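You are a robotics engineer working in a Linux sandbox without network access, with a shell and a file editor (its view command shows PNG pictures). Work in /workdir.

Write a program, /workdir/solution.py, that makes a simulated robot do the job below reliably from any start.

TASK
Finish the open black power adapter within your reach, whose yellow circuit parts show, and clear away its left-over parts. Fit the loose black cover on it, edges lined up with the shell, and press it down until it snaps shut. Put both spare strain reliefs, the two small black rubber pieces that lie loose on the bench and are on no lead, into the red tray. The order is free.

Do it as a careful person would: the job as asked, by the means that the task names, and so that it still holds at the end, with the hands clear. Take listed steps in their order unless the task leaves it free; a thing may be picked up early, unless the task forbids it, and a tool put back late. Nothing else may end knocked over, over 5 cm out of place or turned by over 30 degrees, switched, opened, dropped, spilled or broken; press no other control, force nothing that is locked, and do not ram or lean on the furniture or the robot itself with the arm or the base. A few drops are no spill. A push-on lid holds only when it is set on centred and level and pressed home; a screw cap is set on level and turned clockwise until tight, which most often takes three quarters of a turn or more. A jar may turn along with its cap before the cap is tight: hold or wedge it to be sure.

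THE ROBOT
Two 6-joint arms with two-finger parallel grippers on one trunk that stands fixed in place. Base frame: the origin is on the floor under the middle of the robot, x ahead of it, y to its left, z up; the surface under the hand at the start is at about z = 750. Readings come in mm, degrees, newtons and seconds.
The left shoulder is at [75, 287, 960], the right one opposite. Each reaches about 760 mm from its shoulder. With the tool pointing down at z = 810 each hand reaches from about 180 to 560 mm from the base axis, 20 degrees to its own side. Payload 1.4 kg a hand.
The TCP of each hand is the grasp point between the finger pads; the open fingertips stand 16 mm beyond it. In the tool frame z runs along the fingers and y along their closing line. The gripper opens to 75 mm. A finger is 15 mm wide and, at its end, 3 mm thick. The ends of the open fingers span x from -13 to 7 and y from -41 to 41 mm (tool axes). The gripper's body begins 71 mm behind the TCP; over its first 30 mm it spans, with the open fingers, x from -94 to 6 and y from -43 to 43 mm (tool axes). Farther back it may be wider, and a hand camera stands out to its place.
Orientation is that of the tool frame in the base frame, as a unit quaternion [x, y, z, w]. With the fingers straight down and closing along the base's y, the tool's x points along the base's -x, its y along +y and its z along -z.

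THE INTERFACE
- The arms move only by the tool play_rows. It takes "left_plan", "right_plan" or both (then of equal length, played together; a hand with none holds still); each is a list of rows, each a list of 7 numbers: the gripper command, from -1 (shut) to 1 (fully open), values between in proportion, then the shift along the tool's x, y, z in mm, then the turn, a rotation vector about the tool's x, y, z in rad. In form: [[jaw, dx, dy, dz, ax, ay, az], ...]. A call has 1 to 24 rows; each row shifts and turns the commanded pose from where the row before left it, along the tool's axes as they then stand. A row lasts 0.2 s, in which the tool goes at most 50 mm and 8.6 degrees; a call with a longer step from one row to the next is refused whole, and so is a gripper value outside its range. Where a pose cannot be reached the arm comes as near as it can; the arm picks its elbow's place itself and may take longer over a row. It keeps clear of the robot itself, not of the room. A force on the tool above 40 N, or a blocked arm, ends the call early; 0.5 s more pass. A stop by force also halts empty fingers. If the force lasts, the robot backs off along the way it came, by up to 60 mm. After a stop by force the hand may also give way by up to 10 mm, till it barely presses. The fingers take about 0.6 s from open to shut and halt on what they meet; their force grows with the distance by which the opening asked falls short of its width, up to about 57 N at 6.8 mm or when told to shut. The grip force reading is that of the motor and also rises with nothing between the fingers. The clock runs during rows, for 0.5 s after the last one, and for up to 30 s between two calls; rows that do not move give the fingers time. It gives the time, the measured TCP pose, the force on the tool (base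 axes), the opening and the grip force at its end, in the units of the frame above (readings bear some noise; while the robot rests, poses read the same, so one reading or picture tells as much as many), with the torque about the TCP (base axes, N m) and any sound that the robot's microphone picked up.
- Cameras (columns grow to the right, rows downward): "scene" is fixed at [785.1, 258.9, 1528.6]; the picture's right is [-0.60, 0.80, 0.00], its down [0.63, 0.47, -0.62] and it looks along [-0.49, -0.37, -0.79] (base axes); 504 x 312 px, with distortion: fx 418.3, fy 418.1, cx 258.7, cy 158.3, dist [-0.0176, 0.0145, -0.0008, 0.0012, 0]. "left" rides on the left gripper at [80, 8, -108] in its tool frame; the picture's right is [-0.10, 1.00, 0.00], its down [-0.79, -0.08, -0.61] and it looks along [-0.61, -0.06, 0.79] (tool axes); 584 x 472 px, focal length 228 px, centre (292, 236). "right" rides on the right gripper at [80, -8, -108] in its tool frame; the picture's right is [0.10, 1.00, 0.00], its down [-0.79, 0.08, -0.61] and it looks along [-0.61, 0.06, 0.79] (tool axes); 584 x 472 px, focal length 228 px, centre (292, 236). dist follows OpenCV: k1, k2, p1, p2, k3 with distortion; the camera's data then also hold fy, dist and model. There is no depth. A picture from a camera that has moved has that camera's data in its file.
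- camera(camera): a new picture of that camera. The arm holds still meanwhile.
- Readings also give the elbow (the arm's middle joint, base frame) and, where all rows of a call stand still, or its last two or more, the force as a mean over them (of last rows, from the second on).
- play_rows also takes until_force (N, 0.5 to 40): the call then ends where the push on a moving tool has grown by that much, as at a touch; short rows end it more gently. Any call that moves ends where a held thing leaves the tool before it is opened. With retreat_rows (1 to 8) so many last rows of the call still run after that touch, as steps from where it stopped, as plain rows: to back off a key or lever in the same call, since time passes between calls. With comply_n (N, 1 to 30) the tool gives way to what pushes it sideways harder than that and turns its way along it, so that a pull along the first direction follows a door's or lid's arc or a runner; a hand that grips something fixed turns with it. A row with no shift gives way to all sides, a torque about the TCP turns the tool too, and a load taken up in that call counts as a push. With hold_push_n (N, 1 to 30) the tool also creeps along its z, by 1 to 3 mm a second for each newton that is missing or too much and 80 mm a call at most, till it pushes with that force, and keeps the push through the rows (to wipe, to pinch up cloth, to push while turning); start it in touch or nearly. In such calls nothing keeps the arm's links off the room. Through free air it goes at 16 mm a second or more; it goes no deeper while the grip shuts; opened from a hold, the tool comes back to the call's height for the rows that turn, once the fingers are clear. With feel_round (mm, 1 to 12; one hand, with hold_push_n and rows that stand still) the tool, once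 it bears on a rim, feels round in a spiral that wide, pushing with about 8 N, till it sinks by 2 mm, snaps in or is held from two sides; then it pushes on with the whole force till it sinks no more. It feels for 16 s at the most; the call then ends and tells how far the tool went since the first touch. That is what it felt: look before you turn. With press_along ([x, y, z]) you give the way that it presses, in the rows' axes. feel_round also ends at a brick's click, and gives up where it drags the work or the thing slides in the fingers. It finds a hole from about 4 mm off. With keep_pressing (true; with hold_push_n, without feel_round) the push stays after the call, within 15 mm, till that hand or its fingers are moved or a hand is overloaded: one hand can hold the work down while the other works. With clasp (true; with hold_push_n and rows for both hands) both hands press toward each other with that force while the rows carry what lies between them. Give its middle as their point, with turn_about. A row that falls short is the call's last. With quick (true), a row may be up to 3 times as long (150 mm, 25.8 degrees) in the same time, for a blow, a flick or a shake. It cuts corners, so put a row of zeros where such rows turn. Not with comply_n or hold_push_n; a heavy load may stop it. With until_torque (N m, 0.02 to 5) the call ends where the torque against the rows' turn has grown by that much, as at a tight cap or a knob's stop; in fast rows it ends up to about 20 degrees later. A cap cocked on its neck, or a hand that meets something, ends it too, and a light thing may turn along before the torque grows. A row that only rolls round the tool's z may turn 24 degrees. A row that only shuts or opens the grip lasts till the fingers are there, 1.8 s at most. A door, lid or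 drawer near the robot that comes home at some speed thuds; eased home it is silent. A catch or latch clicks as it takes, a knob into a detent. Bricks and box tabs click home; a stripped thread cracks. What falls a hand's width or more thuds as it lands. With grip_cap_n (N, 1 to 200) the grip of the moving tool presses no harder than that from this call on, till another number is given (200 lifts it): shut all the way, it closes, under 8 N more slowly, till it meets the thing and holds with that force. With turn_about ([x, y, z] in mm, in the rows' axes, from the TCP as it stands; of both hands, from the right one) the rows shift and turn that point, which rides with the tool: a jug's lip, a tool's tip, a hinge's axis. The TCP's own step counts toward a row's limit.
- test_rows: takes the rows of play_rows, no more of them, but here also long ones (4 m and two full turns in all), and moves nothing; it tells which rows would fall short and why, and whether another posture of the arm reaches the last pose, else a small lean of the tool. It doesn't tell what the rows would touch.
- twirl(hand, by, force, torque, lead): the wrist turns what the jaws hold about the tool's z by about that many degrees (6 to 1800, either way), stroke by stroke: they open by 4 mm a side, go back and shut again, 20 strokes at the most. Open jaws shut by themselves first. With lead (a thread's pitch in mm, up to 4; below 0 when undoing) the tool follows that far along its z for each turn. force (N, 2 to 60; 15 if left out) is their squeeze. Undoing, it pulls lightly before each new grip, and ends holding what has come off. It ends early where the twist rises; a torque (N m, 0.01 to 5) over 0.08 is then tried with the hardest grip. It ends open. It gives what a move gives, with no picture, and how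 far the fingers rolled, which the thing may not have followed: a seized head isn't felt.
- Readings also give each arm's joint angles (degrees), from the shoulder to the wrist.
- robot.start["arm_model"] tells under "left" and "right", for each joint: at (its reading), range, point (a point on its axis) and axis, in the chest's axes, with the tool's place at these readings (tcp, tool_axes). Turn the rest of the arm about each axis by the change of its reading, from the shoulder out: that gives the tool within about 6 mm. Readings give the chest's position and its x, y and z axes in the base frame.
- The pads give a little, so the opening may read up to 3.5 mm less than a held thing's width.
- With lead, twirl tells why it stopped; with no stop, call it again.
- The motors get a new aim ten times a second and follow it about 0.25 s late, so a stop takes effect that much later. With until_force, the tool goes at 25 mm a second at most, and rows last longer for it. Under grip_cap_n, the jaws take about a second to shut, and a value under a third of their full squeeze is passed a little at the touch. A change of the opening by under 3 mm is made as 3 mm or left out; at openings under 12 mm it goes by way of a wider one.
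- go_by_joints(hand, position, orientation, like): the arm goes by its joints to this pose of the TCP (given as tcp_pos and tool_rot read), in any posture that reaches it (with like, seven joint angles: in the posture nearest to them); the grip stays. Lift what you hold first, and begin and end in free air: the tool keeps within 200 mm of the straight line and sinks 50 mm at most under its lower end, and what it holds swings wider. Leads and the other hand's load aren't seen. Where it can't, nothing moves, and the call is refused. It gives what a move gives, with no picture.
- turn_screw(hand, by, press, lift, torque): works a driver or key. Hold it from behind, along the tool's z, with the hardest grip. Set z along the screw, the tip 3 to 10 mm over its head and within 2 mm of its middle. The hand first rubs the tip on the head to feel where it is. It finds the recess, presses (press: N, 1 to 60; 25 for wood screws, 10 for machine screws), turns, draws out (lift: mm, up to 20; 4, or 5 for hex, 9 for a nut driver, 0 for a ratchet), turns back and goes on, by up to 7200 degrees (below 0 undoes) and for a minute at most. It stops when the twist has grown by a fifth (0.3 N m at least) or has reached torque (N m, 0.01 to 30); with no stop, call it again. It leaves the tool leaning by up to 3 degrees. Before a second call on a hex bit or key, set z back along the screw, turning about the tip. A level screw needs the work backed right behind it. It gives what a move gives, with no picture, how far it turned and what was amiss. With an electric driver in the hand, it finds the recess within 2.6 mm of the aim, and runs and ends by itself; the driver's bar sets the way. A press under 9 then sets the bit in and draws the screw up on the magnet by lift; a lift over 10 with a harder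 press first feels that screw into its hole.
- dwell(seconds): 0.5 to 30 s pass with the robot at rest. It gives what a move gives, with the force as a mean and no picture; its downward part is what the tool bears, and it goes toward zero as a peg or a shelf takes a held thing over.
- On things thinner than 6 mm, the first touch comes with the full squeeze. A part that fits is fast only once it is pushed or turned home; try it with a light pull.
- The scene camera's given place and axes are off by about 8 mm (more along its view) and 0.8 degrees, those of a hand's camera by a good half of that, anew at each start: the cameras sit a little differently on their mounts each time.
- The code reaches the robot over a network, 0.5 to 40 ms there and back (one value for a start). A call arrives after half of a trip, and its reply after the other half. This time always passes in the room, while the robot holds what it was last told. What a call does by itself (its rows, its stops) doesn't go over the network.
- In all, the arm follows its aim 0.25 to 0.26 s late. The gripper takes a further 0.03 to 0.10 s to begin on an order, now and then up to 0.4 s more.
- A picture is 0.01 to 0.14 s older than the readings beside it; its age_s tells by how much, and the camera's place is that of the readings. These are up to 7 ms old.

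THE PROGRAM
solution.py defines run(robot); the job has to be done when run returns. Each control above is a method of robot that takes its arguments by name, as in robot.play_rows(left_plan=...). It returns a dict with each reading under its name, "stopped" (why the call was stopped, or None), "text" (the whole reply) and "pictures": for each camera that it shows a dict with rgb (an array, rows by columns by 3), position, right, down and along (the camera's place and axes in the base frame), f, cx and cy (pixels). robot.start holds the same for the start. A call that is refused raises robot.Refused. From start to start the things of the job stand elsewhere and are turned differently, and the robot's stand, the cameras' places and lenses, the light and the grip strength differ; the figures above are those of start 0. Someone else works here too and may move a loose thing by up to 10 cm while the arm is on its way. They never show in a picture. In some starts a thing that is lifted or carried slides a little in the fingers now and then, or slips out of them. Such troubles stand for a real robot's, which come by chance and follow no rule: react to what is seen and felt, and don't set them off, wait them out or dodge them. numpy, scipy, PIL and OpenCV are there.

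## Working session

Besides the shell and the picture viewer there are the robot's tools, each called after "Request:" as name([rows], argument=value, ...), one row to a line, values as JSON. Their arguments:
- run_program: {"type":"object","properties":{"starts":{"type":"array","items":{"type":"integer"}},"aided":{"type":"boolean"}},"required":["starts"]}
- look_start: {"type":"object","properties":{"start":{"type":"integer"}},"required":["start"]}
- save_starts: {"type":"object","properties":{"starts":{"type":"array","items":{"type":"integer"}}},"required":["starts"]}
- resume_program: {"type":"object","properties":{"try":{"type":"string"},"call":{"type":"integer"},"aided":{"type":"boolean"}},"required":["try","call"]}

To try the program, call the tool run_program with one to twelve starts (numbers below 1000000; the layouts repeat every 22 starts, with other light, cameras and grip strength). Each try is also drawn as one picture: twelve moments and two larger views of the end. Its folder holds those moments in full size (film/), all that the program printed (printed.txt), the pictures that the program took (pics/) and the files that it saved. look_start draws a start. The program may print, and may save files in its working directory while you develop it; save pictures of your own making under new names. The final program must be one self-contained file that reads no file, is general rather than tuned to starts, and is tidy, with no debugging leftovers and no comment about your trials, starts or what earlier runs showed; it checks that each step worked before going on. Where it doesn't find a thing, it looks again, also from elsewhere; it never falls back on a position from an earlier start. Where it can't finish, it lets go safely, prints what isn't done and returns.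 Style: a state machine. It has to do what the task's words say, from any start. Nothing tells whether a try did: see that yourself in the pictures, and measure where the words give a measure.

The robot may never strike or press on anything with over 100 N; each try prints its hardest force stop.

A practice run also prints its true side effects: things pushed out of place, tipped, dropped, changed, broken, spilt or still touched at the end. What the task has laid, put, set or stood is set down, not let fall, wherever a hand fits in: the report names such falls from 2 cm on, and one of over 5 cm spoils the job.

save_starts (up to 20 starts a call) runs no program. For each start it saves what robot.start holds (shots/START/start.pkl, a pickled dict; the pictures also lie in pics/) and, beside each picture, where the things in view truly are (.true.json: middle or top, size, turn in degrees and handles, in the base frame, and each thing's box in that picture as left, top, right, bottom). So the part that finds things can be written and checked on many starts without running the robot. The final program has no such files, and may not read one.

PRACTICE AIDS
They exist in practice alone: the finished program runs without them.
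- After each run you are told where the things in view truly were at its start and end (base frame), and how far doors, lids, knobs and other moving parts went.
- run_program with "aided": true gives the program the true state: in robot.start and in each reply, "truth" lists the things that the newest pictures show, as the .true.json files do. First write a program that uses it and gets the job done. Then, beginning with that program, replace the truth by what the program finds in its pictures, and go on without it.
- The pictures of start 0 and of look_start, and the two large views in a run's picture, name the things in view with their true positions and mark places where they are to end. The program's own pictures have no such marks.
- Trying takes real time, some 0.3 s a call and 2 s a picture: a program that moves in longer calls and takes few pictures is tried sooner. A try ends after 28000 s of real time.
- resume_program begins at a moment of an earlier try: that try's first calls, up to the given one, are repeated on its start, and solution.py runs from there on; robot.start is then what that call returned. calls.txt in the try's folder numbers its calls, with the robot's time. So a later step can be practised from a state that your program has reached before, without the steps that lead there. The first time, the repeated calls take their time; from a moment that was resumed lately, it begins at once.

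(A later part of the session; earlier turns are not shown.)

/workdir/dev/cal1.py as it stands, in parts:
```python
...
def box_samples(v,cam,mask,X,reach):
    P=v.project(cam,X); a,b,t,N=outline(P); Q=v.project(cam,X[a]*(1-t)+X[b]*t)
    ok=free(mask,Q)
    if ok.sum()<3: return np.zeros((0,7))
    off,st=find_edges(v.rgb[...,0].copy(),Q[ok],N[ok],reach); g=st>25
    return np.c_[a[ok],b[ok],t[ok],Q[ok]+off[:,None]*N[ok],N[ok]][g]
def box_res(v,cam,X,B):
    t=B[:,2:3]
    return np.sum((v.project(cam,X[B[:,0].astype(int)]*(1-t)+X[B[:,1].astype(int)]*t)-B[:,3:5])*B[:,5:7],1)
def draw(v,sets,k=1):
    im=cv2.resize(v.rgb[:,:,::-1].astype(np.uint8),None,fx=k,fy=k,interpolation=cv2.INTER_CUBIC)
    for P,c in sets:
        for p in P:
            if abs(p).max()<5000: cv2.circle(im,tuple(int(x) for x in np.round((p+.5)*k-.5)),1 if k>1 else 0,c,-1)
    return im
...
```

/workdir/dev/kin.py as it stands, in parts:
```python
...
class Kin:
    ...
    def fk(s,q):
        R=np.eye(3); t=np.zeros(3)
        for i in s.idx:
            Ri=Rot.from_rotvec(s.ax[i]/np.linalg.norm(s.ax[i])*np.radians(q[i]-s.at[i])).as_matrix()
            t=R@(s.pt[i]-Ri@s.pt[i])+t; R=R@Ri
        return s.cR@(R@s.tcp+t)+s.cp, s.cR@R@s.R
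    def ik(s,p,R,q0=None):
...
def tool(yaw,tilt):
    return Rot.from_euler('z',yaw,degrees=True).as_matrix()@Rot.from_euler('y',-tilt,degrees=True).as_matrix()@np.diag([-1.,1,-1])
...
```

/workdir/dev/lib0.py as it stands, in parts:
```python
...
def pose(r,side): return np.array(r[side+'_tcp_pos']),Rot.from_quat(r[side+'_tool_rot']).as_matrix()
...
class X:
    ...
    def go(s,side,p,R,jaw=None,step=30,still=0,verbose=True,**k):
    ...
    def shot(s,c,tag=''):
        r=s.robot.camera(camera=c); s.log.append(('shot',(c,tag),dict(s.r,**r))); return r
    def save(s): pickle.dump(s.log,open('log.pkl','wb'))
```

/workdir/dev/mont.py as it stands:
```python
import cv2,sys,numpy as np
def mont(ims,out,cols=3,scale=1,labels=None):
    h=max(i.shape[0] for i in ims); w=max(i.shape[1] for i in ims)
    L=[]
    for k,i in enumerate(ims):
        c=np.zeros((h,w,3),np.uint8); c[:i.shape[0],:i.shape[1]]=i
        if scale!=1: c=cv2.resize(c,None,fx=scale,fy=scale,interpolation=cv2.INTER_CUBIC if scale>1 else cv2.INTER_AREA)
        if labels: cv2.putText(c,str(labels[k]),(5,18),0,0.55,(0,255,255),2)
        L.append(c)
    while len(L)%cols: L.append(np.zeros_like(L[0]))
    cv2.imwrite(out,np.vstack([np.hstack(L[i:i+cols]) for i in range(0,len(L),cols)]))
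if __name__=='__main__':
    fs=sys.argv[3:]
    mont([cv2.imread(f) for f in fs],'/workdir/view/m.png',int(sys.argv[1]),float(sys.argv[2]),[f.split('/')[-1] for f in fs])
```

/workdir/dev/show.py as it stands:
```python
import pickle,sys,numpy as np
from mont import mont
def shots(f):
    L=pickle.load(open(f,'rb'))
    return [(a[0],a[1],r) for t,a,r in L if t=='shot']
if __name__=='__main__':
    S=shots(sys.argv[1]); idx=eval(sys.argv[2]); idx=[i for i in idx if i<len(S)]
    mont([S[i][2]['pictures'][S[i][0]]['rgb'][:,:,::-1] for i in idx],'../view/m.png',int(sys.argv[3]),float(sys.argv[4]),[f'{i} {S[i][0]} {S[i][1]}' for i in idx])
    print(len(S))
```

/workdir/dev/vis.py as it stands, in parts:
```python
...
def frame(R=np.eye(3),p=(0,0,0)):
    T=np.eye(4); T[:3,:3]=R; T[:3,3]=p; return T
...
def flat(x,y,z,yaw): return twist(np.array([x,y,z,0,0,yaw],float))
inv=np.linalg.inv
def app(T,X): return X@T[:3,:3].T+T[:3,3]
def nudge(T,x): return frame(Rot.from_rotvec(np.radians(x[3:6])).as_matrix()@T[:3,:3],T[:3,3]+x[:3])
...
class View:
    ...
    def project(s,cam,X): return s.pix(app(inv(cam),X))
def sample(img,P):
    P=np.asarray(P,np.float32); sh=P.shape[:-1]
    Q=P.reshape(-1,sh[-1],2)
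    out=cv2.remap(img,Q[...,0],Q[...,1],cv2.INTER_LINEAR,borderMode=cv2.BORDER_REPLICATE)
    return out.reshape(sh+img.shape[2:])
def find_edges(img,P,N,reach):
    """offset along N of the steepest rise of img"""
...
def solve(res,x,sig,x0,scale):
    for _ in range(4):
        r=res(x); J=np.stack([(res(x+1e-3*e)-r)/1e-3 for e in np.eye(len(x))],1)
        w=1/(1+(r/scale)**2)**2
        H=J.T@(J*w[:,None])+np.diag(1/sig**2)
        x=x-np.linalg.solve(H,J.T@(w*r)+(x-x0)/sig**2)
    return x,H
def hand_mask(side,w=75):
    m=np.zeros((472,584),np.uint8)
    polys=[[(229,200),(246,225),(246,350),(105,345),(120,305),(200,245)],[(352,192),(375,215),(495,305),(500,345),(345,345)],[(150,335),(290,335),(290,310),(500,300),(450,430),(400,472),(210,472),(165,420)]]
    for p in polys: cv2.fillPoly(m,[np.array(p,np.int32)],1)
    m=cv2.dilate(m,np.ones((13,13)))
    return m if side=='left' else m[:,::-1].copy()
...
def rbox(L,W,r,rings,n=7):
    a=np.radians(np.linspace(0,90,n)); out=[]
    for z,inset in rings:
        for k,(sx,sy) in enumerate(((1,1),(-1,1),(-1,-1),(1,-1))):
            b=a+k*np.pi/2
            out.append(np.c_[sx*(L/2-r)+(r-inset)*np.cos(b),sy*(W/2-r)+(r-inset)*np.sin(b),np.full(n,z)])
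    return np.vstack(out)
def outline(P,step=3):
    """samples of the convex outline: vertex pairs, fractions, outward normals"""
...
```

View /workdir/view/m.png

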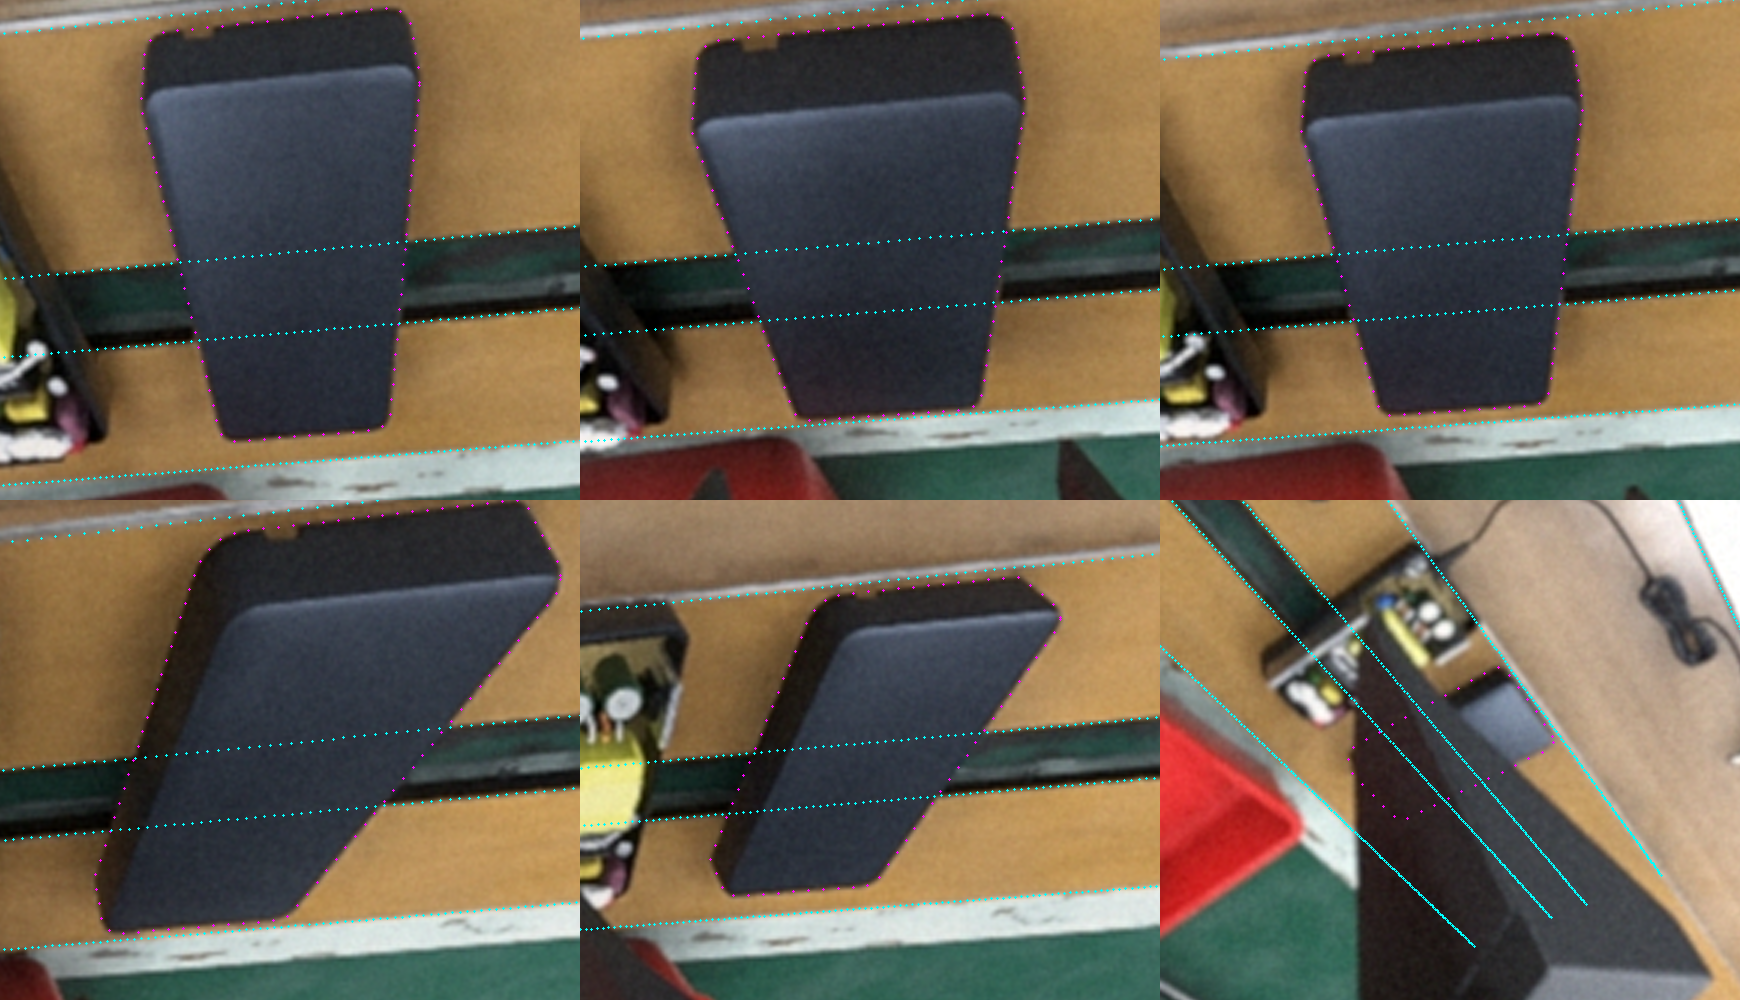

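```bash
cd /workdir; cat > solution.py <<'EOF'
import sys; sys.path.insert(0,'/workdir/dev')
from lib0 import *
def run(robot):
    x=X(robot)
    x.go('right',[300,-280,990],tool(0,0),verbose=False)
    x.go('left',[400,60,860],tool(0,0),verbose=False)
    x.go('right',[400,-100,900],tool(90,0),verbose=True)
    x.go('right',[400,-100,860],tool(90,25),verbose=True); x.shot('right')
    x.go('right',[400,-70,850],tool(90,25),verbose=True); x.shot('right')
    x.go('left',[400,60,860],tool(0,0),jaw=-1,verbose=False); x.shot('right')
    x.go('left',[400,60,860],tool(-45,0),jaw=0,verbose=False); x.shot('right')
    x.shot('scene')
    x.save()
EOF
```

```text
(no output)
```

Request:
run_program(starts=[0])

```text
start 0: the program ran to its end; ended at 13 s after 12 calls; force stops 0; side effects: none; picture: runs/006_start0/film.png
truly, at the start (base frame, mm): closed power adapter middle [489.0, 14.0, 772.0], turned -133.0 degrees; spare strain relief middle [321.0, 74.0, 754.0], turned -130.0 degrees; red reject tray middle [573.0, -148.0, 775.0], turned -135.0 degrees; spare strain relief middle [376.0, -85.0, 760.0], turned 163.0 degrees; white rag middle [220.0, -131.0, 762.0], its own corners [[306.0, -111.0, 760.0], [252.0, -137.0, 753.0], [191.0, -226.0, 758.0], [138.0, -41.0, 742.0]], 49% lying open; strain relief middle [435.0, 41.0, 773.0], turned -133.0 degrees; output lead middle [420.0, 99.0, 756.0]; white rag middle [366.0, -364.0, 764.0], its own corners [[446.0, -328.0, 755.0], [387.0, -353.0, 751.0], [265.0, -423.0, 753.0], [365.0, -242.0, 751.0]], 40% lying open; coiled lead middle [471.0, 180.0, 755.0], turned 47.0 degrees; plug lead middle [496.0, 226.0, 752.0]; adapter cover middle [559.0, 78.0, 765.0], turned -135.0 degrees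; barrel plug middle [547.0, 260.0, 755.0], turned -135.0 degrees
truly, at the end (base frame, mm): closed power adapter middle [489.0, 14.0, 772.0], turned -133.0 degrees; spare strain relief middle [321.0, 74.0, 754.0], turned -130.0 degrees; red reject tray middle [573.0, -148.0, 775.0], turned -135.0 degrees; spare strain relief middle [376.0, -85.0, 760.0], turned 163.0 degrees; strain relief middle [435.0, 41.0, 773.0], turned -133.0 degrees; output lead middle [420.0, 99.0, 756.0]; coiled lead middle [471.0, 180.0, 755.0], turned 47.0 degrees; adapter cover middle [559.0, 78.0, 765.0], turned -135.0 degrees; white rag middle [220.0, -131.0, 762.0], its own corners [[306.0, -111.0, 760.0], [252.0, -137.0, 753.0], [191.0, -226.0, 758.0], [138.0, -41.0, 742.0]], 49% lying open; plug lead middle [496.0, 226.0, 752.0]; white rag middle [366.0, -364.0, 764.0], its own corners [[446.0, -328.0, 755.0], [387.0, -353.0, 751.0], [265.0, -423.0, 753.0], [365.0, -242.0, 751.0]], 40% lying open; aluminium profile middle [707.0, -240.0, 770.0], turned -133.0 degrees
right cmd [ 400. -100.  900.] err [-3.3 -7.2  3.2] [ 0.2  0.1 -3.1] F [-5.7, -4.1, -0.6] None 7.0 w 75.0
   TEXT ['right hand out of reach, approached as far as the arm can: row 15 (row 15: the arm would meet the other arm; short by 6.0 mm and 2.0 degrees)']
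right cmd [ 400. -100.  860.] err [-2.5 -5.4 -1.1] [-0.8  0.2 -2.6] F [6.6, 4.7, 0.2] None 8.6 w 75.0
right cmd [400. -70. 850.] err [-3.2 -7.3  2.8] [ 0.1  0.3 -2.3] F [-5.3, -3.5, 0.7] None 9.5 w 75.0
```

```bash
cd /workdir/dev; python3 -c "
from show import *
import cv2
S=shots('../runs/006_start0/log.pkl')
g=lambda i:S[i][2]['pictures'][S[i][0]]['rgb'][:,:,::-1]
gam=lambda a:(255*(a/255.)**0.6).astype(np.uint8)
S2=shots('../runs/005_start12/log.pkl')
g2=lambda i:S2[i][2]['pictures'][S2[i][0]]['rgb'][:,:,::-1]
mont([gam(g(i)[160:340,200:400]) for i in (1,2,3)]+[gam(g2(i)[160:340,200:400]) for i in (2,3,4)],'../view/z.png',3,3)
"
```

```text
(no output)
```

View /workdir/view/z.png

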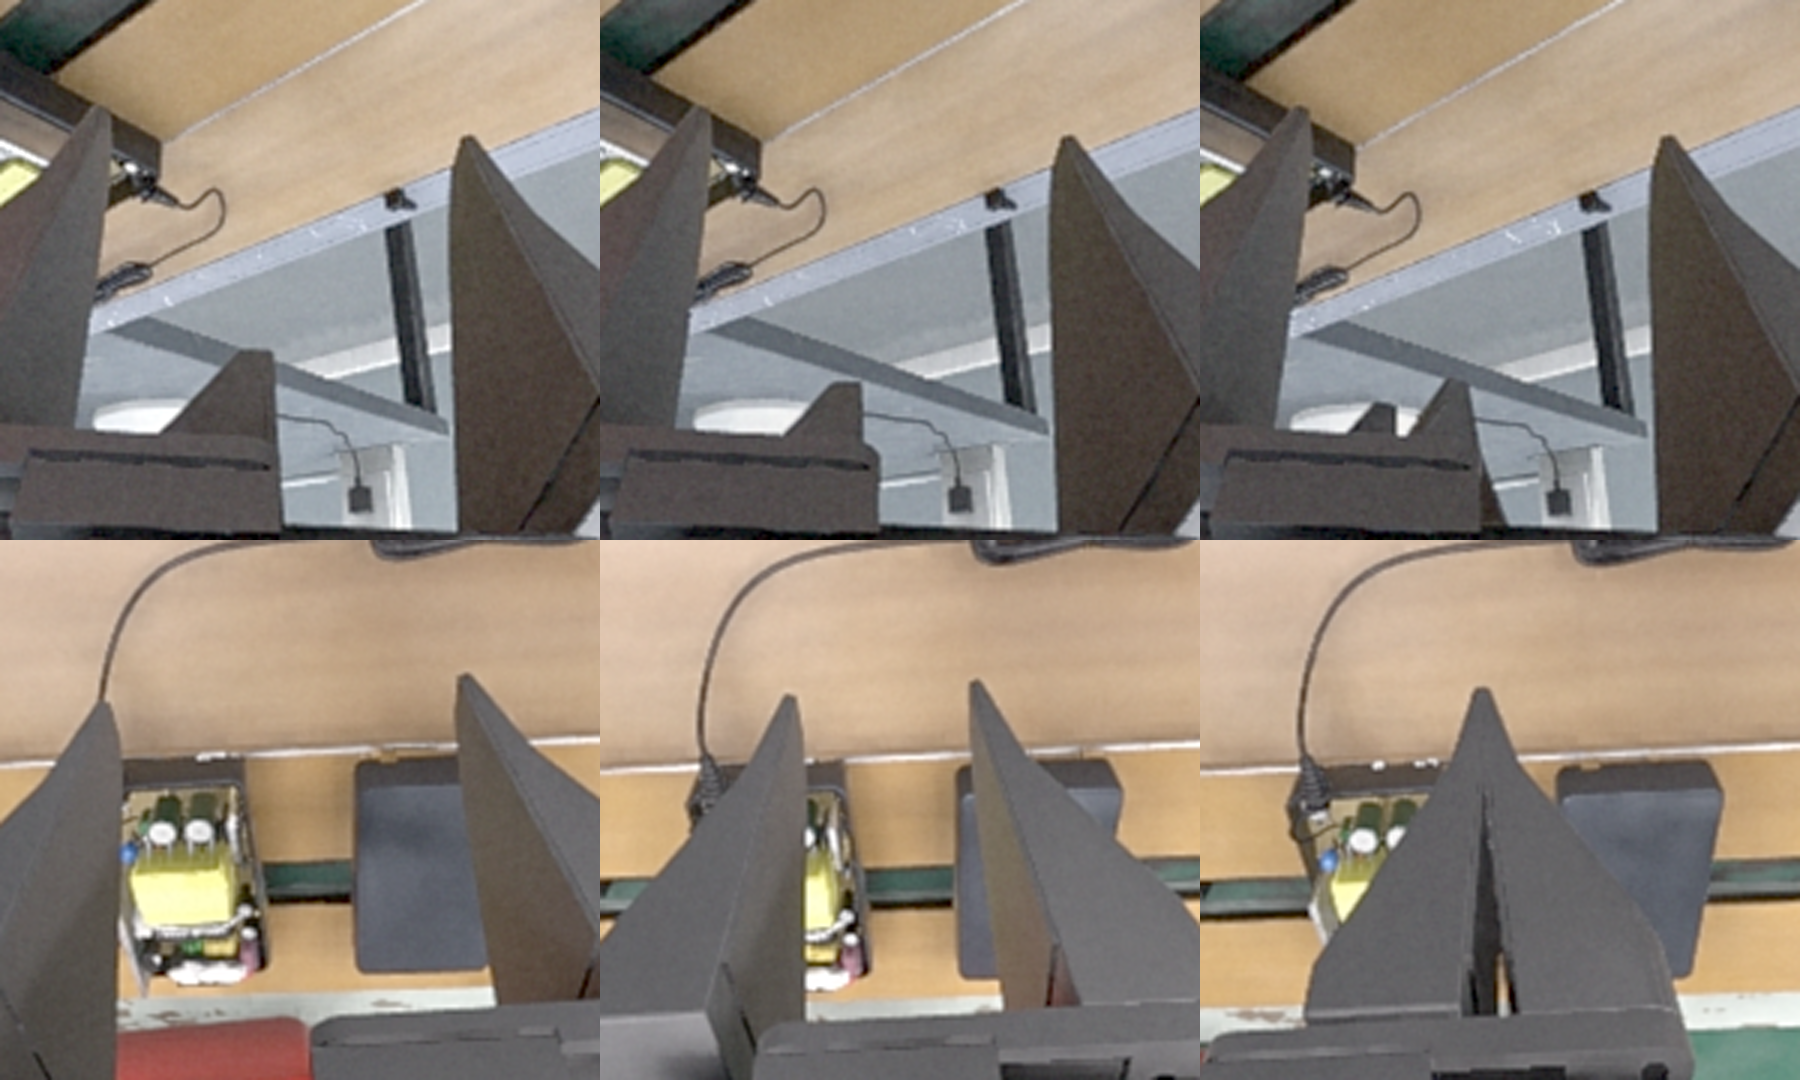

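```bash
cd /workdir/dev; cat > cal3.py <<'EOF'
from cal1 import *
from scipy.optimize import least_squares
np.set_printoptions(precision=2,suppress=True,linewidth=200)
V=pickle.load(open('cal2.pkl','rb'))
SH={r:shots(f'../runs/{r}/log.pkl') for r in set(d['run'] for d in V)}
for d in V: d['v']=View(SH[d['run']][d['i']][2]['pictures'][d['side']]); d['mask']=hand_mask(d['side'])
def shell(g):
    x,y,yaw,L,W,H,r,f=g
    return app(flat(x,y,756,yaw),rbox(L,W,r,[(0,f),(f*.134,f*.5),(f*.5,f*.134),(f,0),(H,0)]))
g=np.array([0,0,2,104,58,16,6,3.]); g0=g.copy(); gs=np.array([3,3,2,.2,.2,3,2,2.])
for reach in (4,3,2,2):
    X=shell(g)
    for d in V: d['C']=box_samples(d['v'],d['cam'],d['mask'],X,reach)
    g,H=solve(lambda g:np.concatenate([box_res(d['v'],d['cam'],shell(g),d['C']) for d in V]),g,gs,g0,reach/3)
    print(g)
X=shell(g); ims=[]
for k in (3,5,7,8,10,11):
    d=V[k]; v=d['v']; v.rgb=255*(v.rgb/255)**.6
    P=v.project(d['cam'],X); a,b,t,N=outline(P,4); Q=P[a]*(1-t)+P[b]*t
    rim=app(flat(g[0],g[1],756,g[2]),rbox(104,58,6,[(g[5],0)],4))
    im=draw(v,[(Q,(255,0,255)),(v.project(d['cam'],rim),(0,255,0))],3)
    c=(P.mean(0)*3).astype(int); ims.append(im[max(0,c[1]-250):c[1]+250,max(0,c[0]-290):c[0]+290])
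mont(ims,'../view/m.png',3)

# fingers
from vis import *
def tip(p,w,s):
    xa,xb,t0,sl,sx,toe=p; out=[]
    for h in (0,14):
        for x in (xa,xb-sx*h):
            for y in (toe*h,t0+sl*h): out.append((x,s*(w/2+y),16-h))
    return np.array(out)
G={}
for run in SH:
    for side,tag,r in SH[run]:
        v=View(r['pictures'][side]); T=frame(Rot.from_quat(r[side+'_tool_rot']).as_matrix(),r[side+'_tcp_pos'])
        G.setdefault((run,side),[]).append((v,inv(T)@v.told,r[side+'_width']))
def tip_samples(v,cam,X,reach):
    P=v.project(cam,X); a,b,t,N=outline(P,1.); Y=X[a]*(1-t)+X[b]*t; Q=v.project(cam,Y)
    ok=Y[:,2]>4
    off,st=find_edges(v.rgb[...,0].copy(),Q[ok],N[ok],reach); g=st>40
    return np.c_[a[ok],b[ok],t[ok],Q[ok]+off[:,None]*N[ok],N[ok]][g]
p=np.array([6,-4,2.7,.3,.8,0.]); p0=p.copy(); keys=list(G); M={k:np.zeros(3) for k in keys}
for k in keys:
    print(k,G[k][0][1][:3,3],Rot.from_matrix(G[k][0][1][:3,:3]).as_rotvec(degrees=True))
    comp=np.max([v.rgb[...,0] for v,c,w in G[k] if w>70],0); v,c,_=G[k][0]; best=[]
    for dx in np.arange(-10,11,1.5):
      for dy in np.arange(-10,11,1.5):
        for dz in np.arange(-10,11,2):
            cc=nudge(c,np.r_[dx,dy,dz,0,0,0]) if False else frame(c[:3,:3],c[:3,3]+[dx,dy,dz]); sc=0
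            for s in (1,-1):
                X=tip(p,75,s)
                if (s,) not in G.setdefault('o'+k[1],{}): 
                    a,b,t,N=outline(v.project(c,X),1.); Y=X[a]*(1-t)+X[b]*t; G['o'+k[1]][(s,)]=(Y[Y[:,2]>4],N[Y[:,2]>4])
                Y,N=G['o'+k[1]][(s,)]; Q=v.project(cc,Y); sc+=np.mean(sample(comp,Q+1.5*N)-sample(comp,Q-1.5*N))
            best.append((sc,dx,dy,dz))
    M[k]=np.array(max(best)[1:])
for reach in (3,2,2):
    S=[(j,v,c,w,s,tip_samples(v,nudge(c,np.r_[M[k],0,0,0]),tip(p,w,s),reach)) for j,k in enumerate(keys) for v,c,w in G[k] for s in (1,-1) if w>20]
    def res(z): return np.concatenate([box_res(v,frame(c[:3,:3],c[:3,3]+z[6+3*j:9+3*j]),tip(z[:6],w,s),C) for j,v,c,w,s,C in S])
    z=np.r_[p,np.concatenate([M[k] for k in keys])]
    z,H=solve(res,z,np.r_[.01,1,1,.3,.3,.1,np.full(3*len(keys),10.)],np.r_[p0,np.zeros(3*len(keys))],reach/3)
    p=z[:6]; M={k:z[6+3*j:9+3*j] for j,k in enumerate(keys)}; print(p,np.median(abs(res(z))))
for k in keys: print(k,M[k])
print(np.mean([M[k] for k in keys],0))
EOF
python3 cal3.py
```

```text
[ -0.31  -0.77   2.01 104.46  57.54  17.31   6.73   1.78]
[ -0.35  -0.79   1.94 104.57  57.52  17.46   6.87   1.68]
[ -0.43  -0.81   1.88 104.46  57.56  17.49   6.97   1.73]
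[ -0.44  -0.82   1.86 104.45  57.57  17.48   7.     1.74]
('005_start4', 'left') [  79.86    8.39 -107.32] [-28.34 -31.33  91.81]
('005_start4', 'right') [  79.49   -7.9  -108.46] [-30.45 -27.63  81.17]
('005_start12', 'left') [  79.59    7.41 -107.31] [-28.36 -31.26  91.85]
('005_start12', 'right') [  80.02   -8.01 -108.43] [-30.66 -27.63  81.2 ]
('005_start9', 'left') [  79.58    7.9  -106.74] [-28.47 -31.46  91.74]
('005_start9', 'right') [  79.52   -7.98 -108.38] [-30.48 -27.76  81.05]
('005_start19', 'left') [  79.42    8.39 -106.97] [-28.49 -31.52  91.8 ]
('005_start19', 'right') [  80.01   -8.   -108.26] [-30.52 -27.78  81.13]
[ 6.   -4.53  2.63  0.17  0.81 -0.01] 0.24677060153232766
[ 6.   -4.55  2.63  0.18  0.81 -0.01] 0.24902938188533122
[ 6.   -4.6   2.61  0.18  0.8  -0.02] 0.2471112326349092
('005_start4', 'left') [ 3.26 -2.83 -6.67]
('005_start4', 'right') [-5.67  2.68  5.3 ]
('005_start12', 'left') [ 1.59 -0.71 -3.18]
('005_start12', 'right') [-4.79  1.81 -0.29]
('005_start9', 'left') [ 1.51  4.76 -2.66]
('005_start9', 'right') [ 0.   -0.44  3.81]
('005_start19', 'left') [ 6.24 -0.02 -0.4 ]
('005_start19', 'right') [-0.86  0.81  2.08]
[ 0.16  0.76 -0.25]
```

View /workdir/view/m.png

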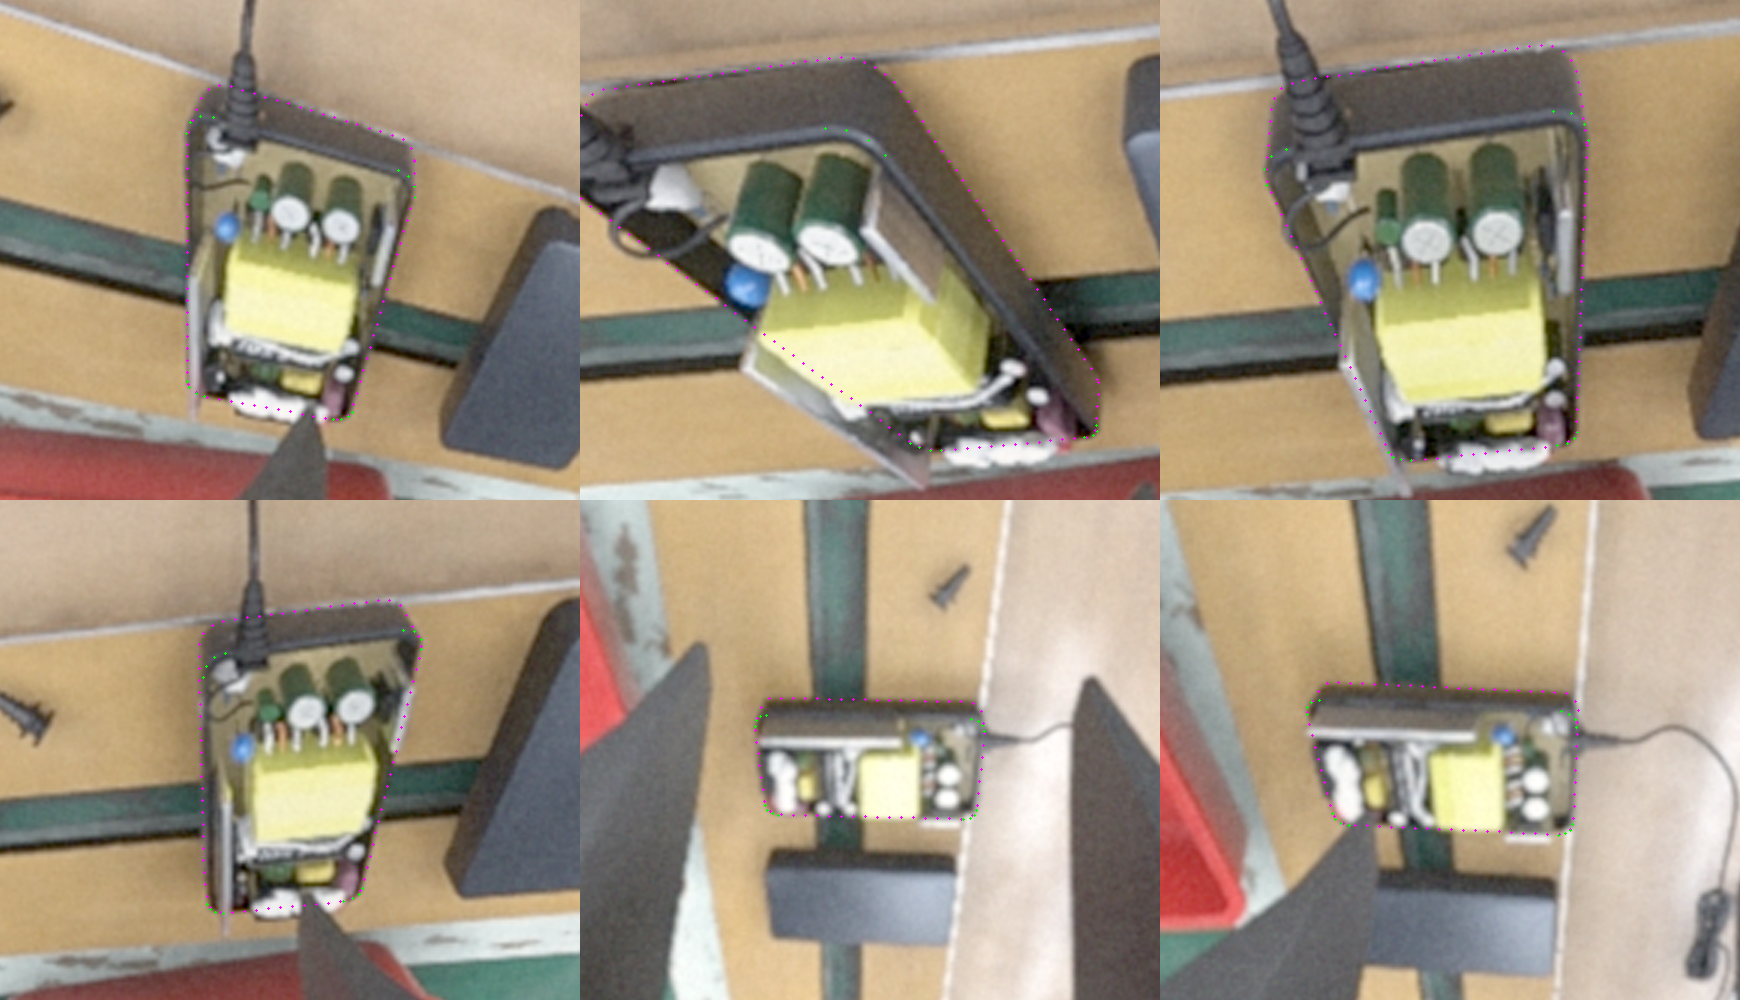

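```bash
cd /workdir/dev; cat > an2.py <<'EOF'
from lib0 import *
np.set_printoptions(precision=2,suppress=True,linewidth=200)
for f in ['../runs/004_start1/log.pkl','../runs/004_start2/log.pkl']:
  L=pickle.load(open(f,'rb')); k=Kin(L[0][2],'left'); A=[];B=[]
  for t,a,r in L[1:]:
    side,p,R=a
    if side!='left': continue
    q=np.array(r['left_joint angles']); pm,Rm=pose(r,side); qm,_=k.ik(pm,Rm,q); qc,e=k.ik(p,R,q)
    J=[]
    for i in k.idx:
        q2=qm.copy(); q2[i]+=.01; p2,R2=k.fk(q2); p1,R1=k.fk(qm)
        J.append(np.r_[(p2-p1)/1000,Rot.from_matrix(R2@R1.T).as_rotvec()]/np.radians(.01))
    B.append(np.array(J)@np.r_[r['left_ft_force'],r['left_wrist_torque']]); A.append(np.radians(qc-qm)[k.idx])
  A=np.array(A);B=np.array(B)
  for j in range(6):
    c=np.polyfit(A[:,j],B[:,j],1); print(j,c,'corr',round(np.corrcoef(A[:,j],B[:,j])[0,1],2),'tau range',np.percentile(B[:,j],[5,95]),'lag',np.degrees(np.percentile(A[:,j],[5,95])))
EOF
python3 an2.py
```

```text
0 [-62.21   0.03] corr -0.54 tau range [-0.52  0.81] lag [-0.34  0.3 ]
1 [28.57  0.08] corr 0.39 tau range [-1.08  1.81] lag [-1.19  0.98]
2 [-116.32   -0.31] corr -0.64 tau range [-2.44  3.44] lag [-1.3  0.7]
3 [92.93 -0.06] corr 0.55 tau range [-1.89  2.61] lag [-0.59  0.94]
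4 [ 6.41 -0.02] corr 0.25 tau range [-0.25  0.17] lag [-0.46  0.41]
5 [-13.2    0.01] corr -0.58 tau range [-0.15  0.2 ] lag [-0.35  0.42]
0 [-73.03   0.  ] corr -0.6 tau range [-0.54  0.72] lag [-0.35  0.26]
1 [25.06  0.04] corr 0.36 tau range [-1.22  1.38] lag [-1.15  0.91]
2 [-126.42   -0.12] corr -0.62 tau range [-2.71  3.33] lag [-1.01  0.67]
3 [71.61  0.02] corr 0.4 tau range [-2.14  2.61] lag [-0.63  0.79]
4 [ 7.28 -0.03] corr 0.29 tau range [-0.24  0.19] lag [-0.47  0.45]
5 [-11.34   0.  ] corr -0.53 tau range [-0.15  0.19] lag [-0.47  0.35]
```

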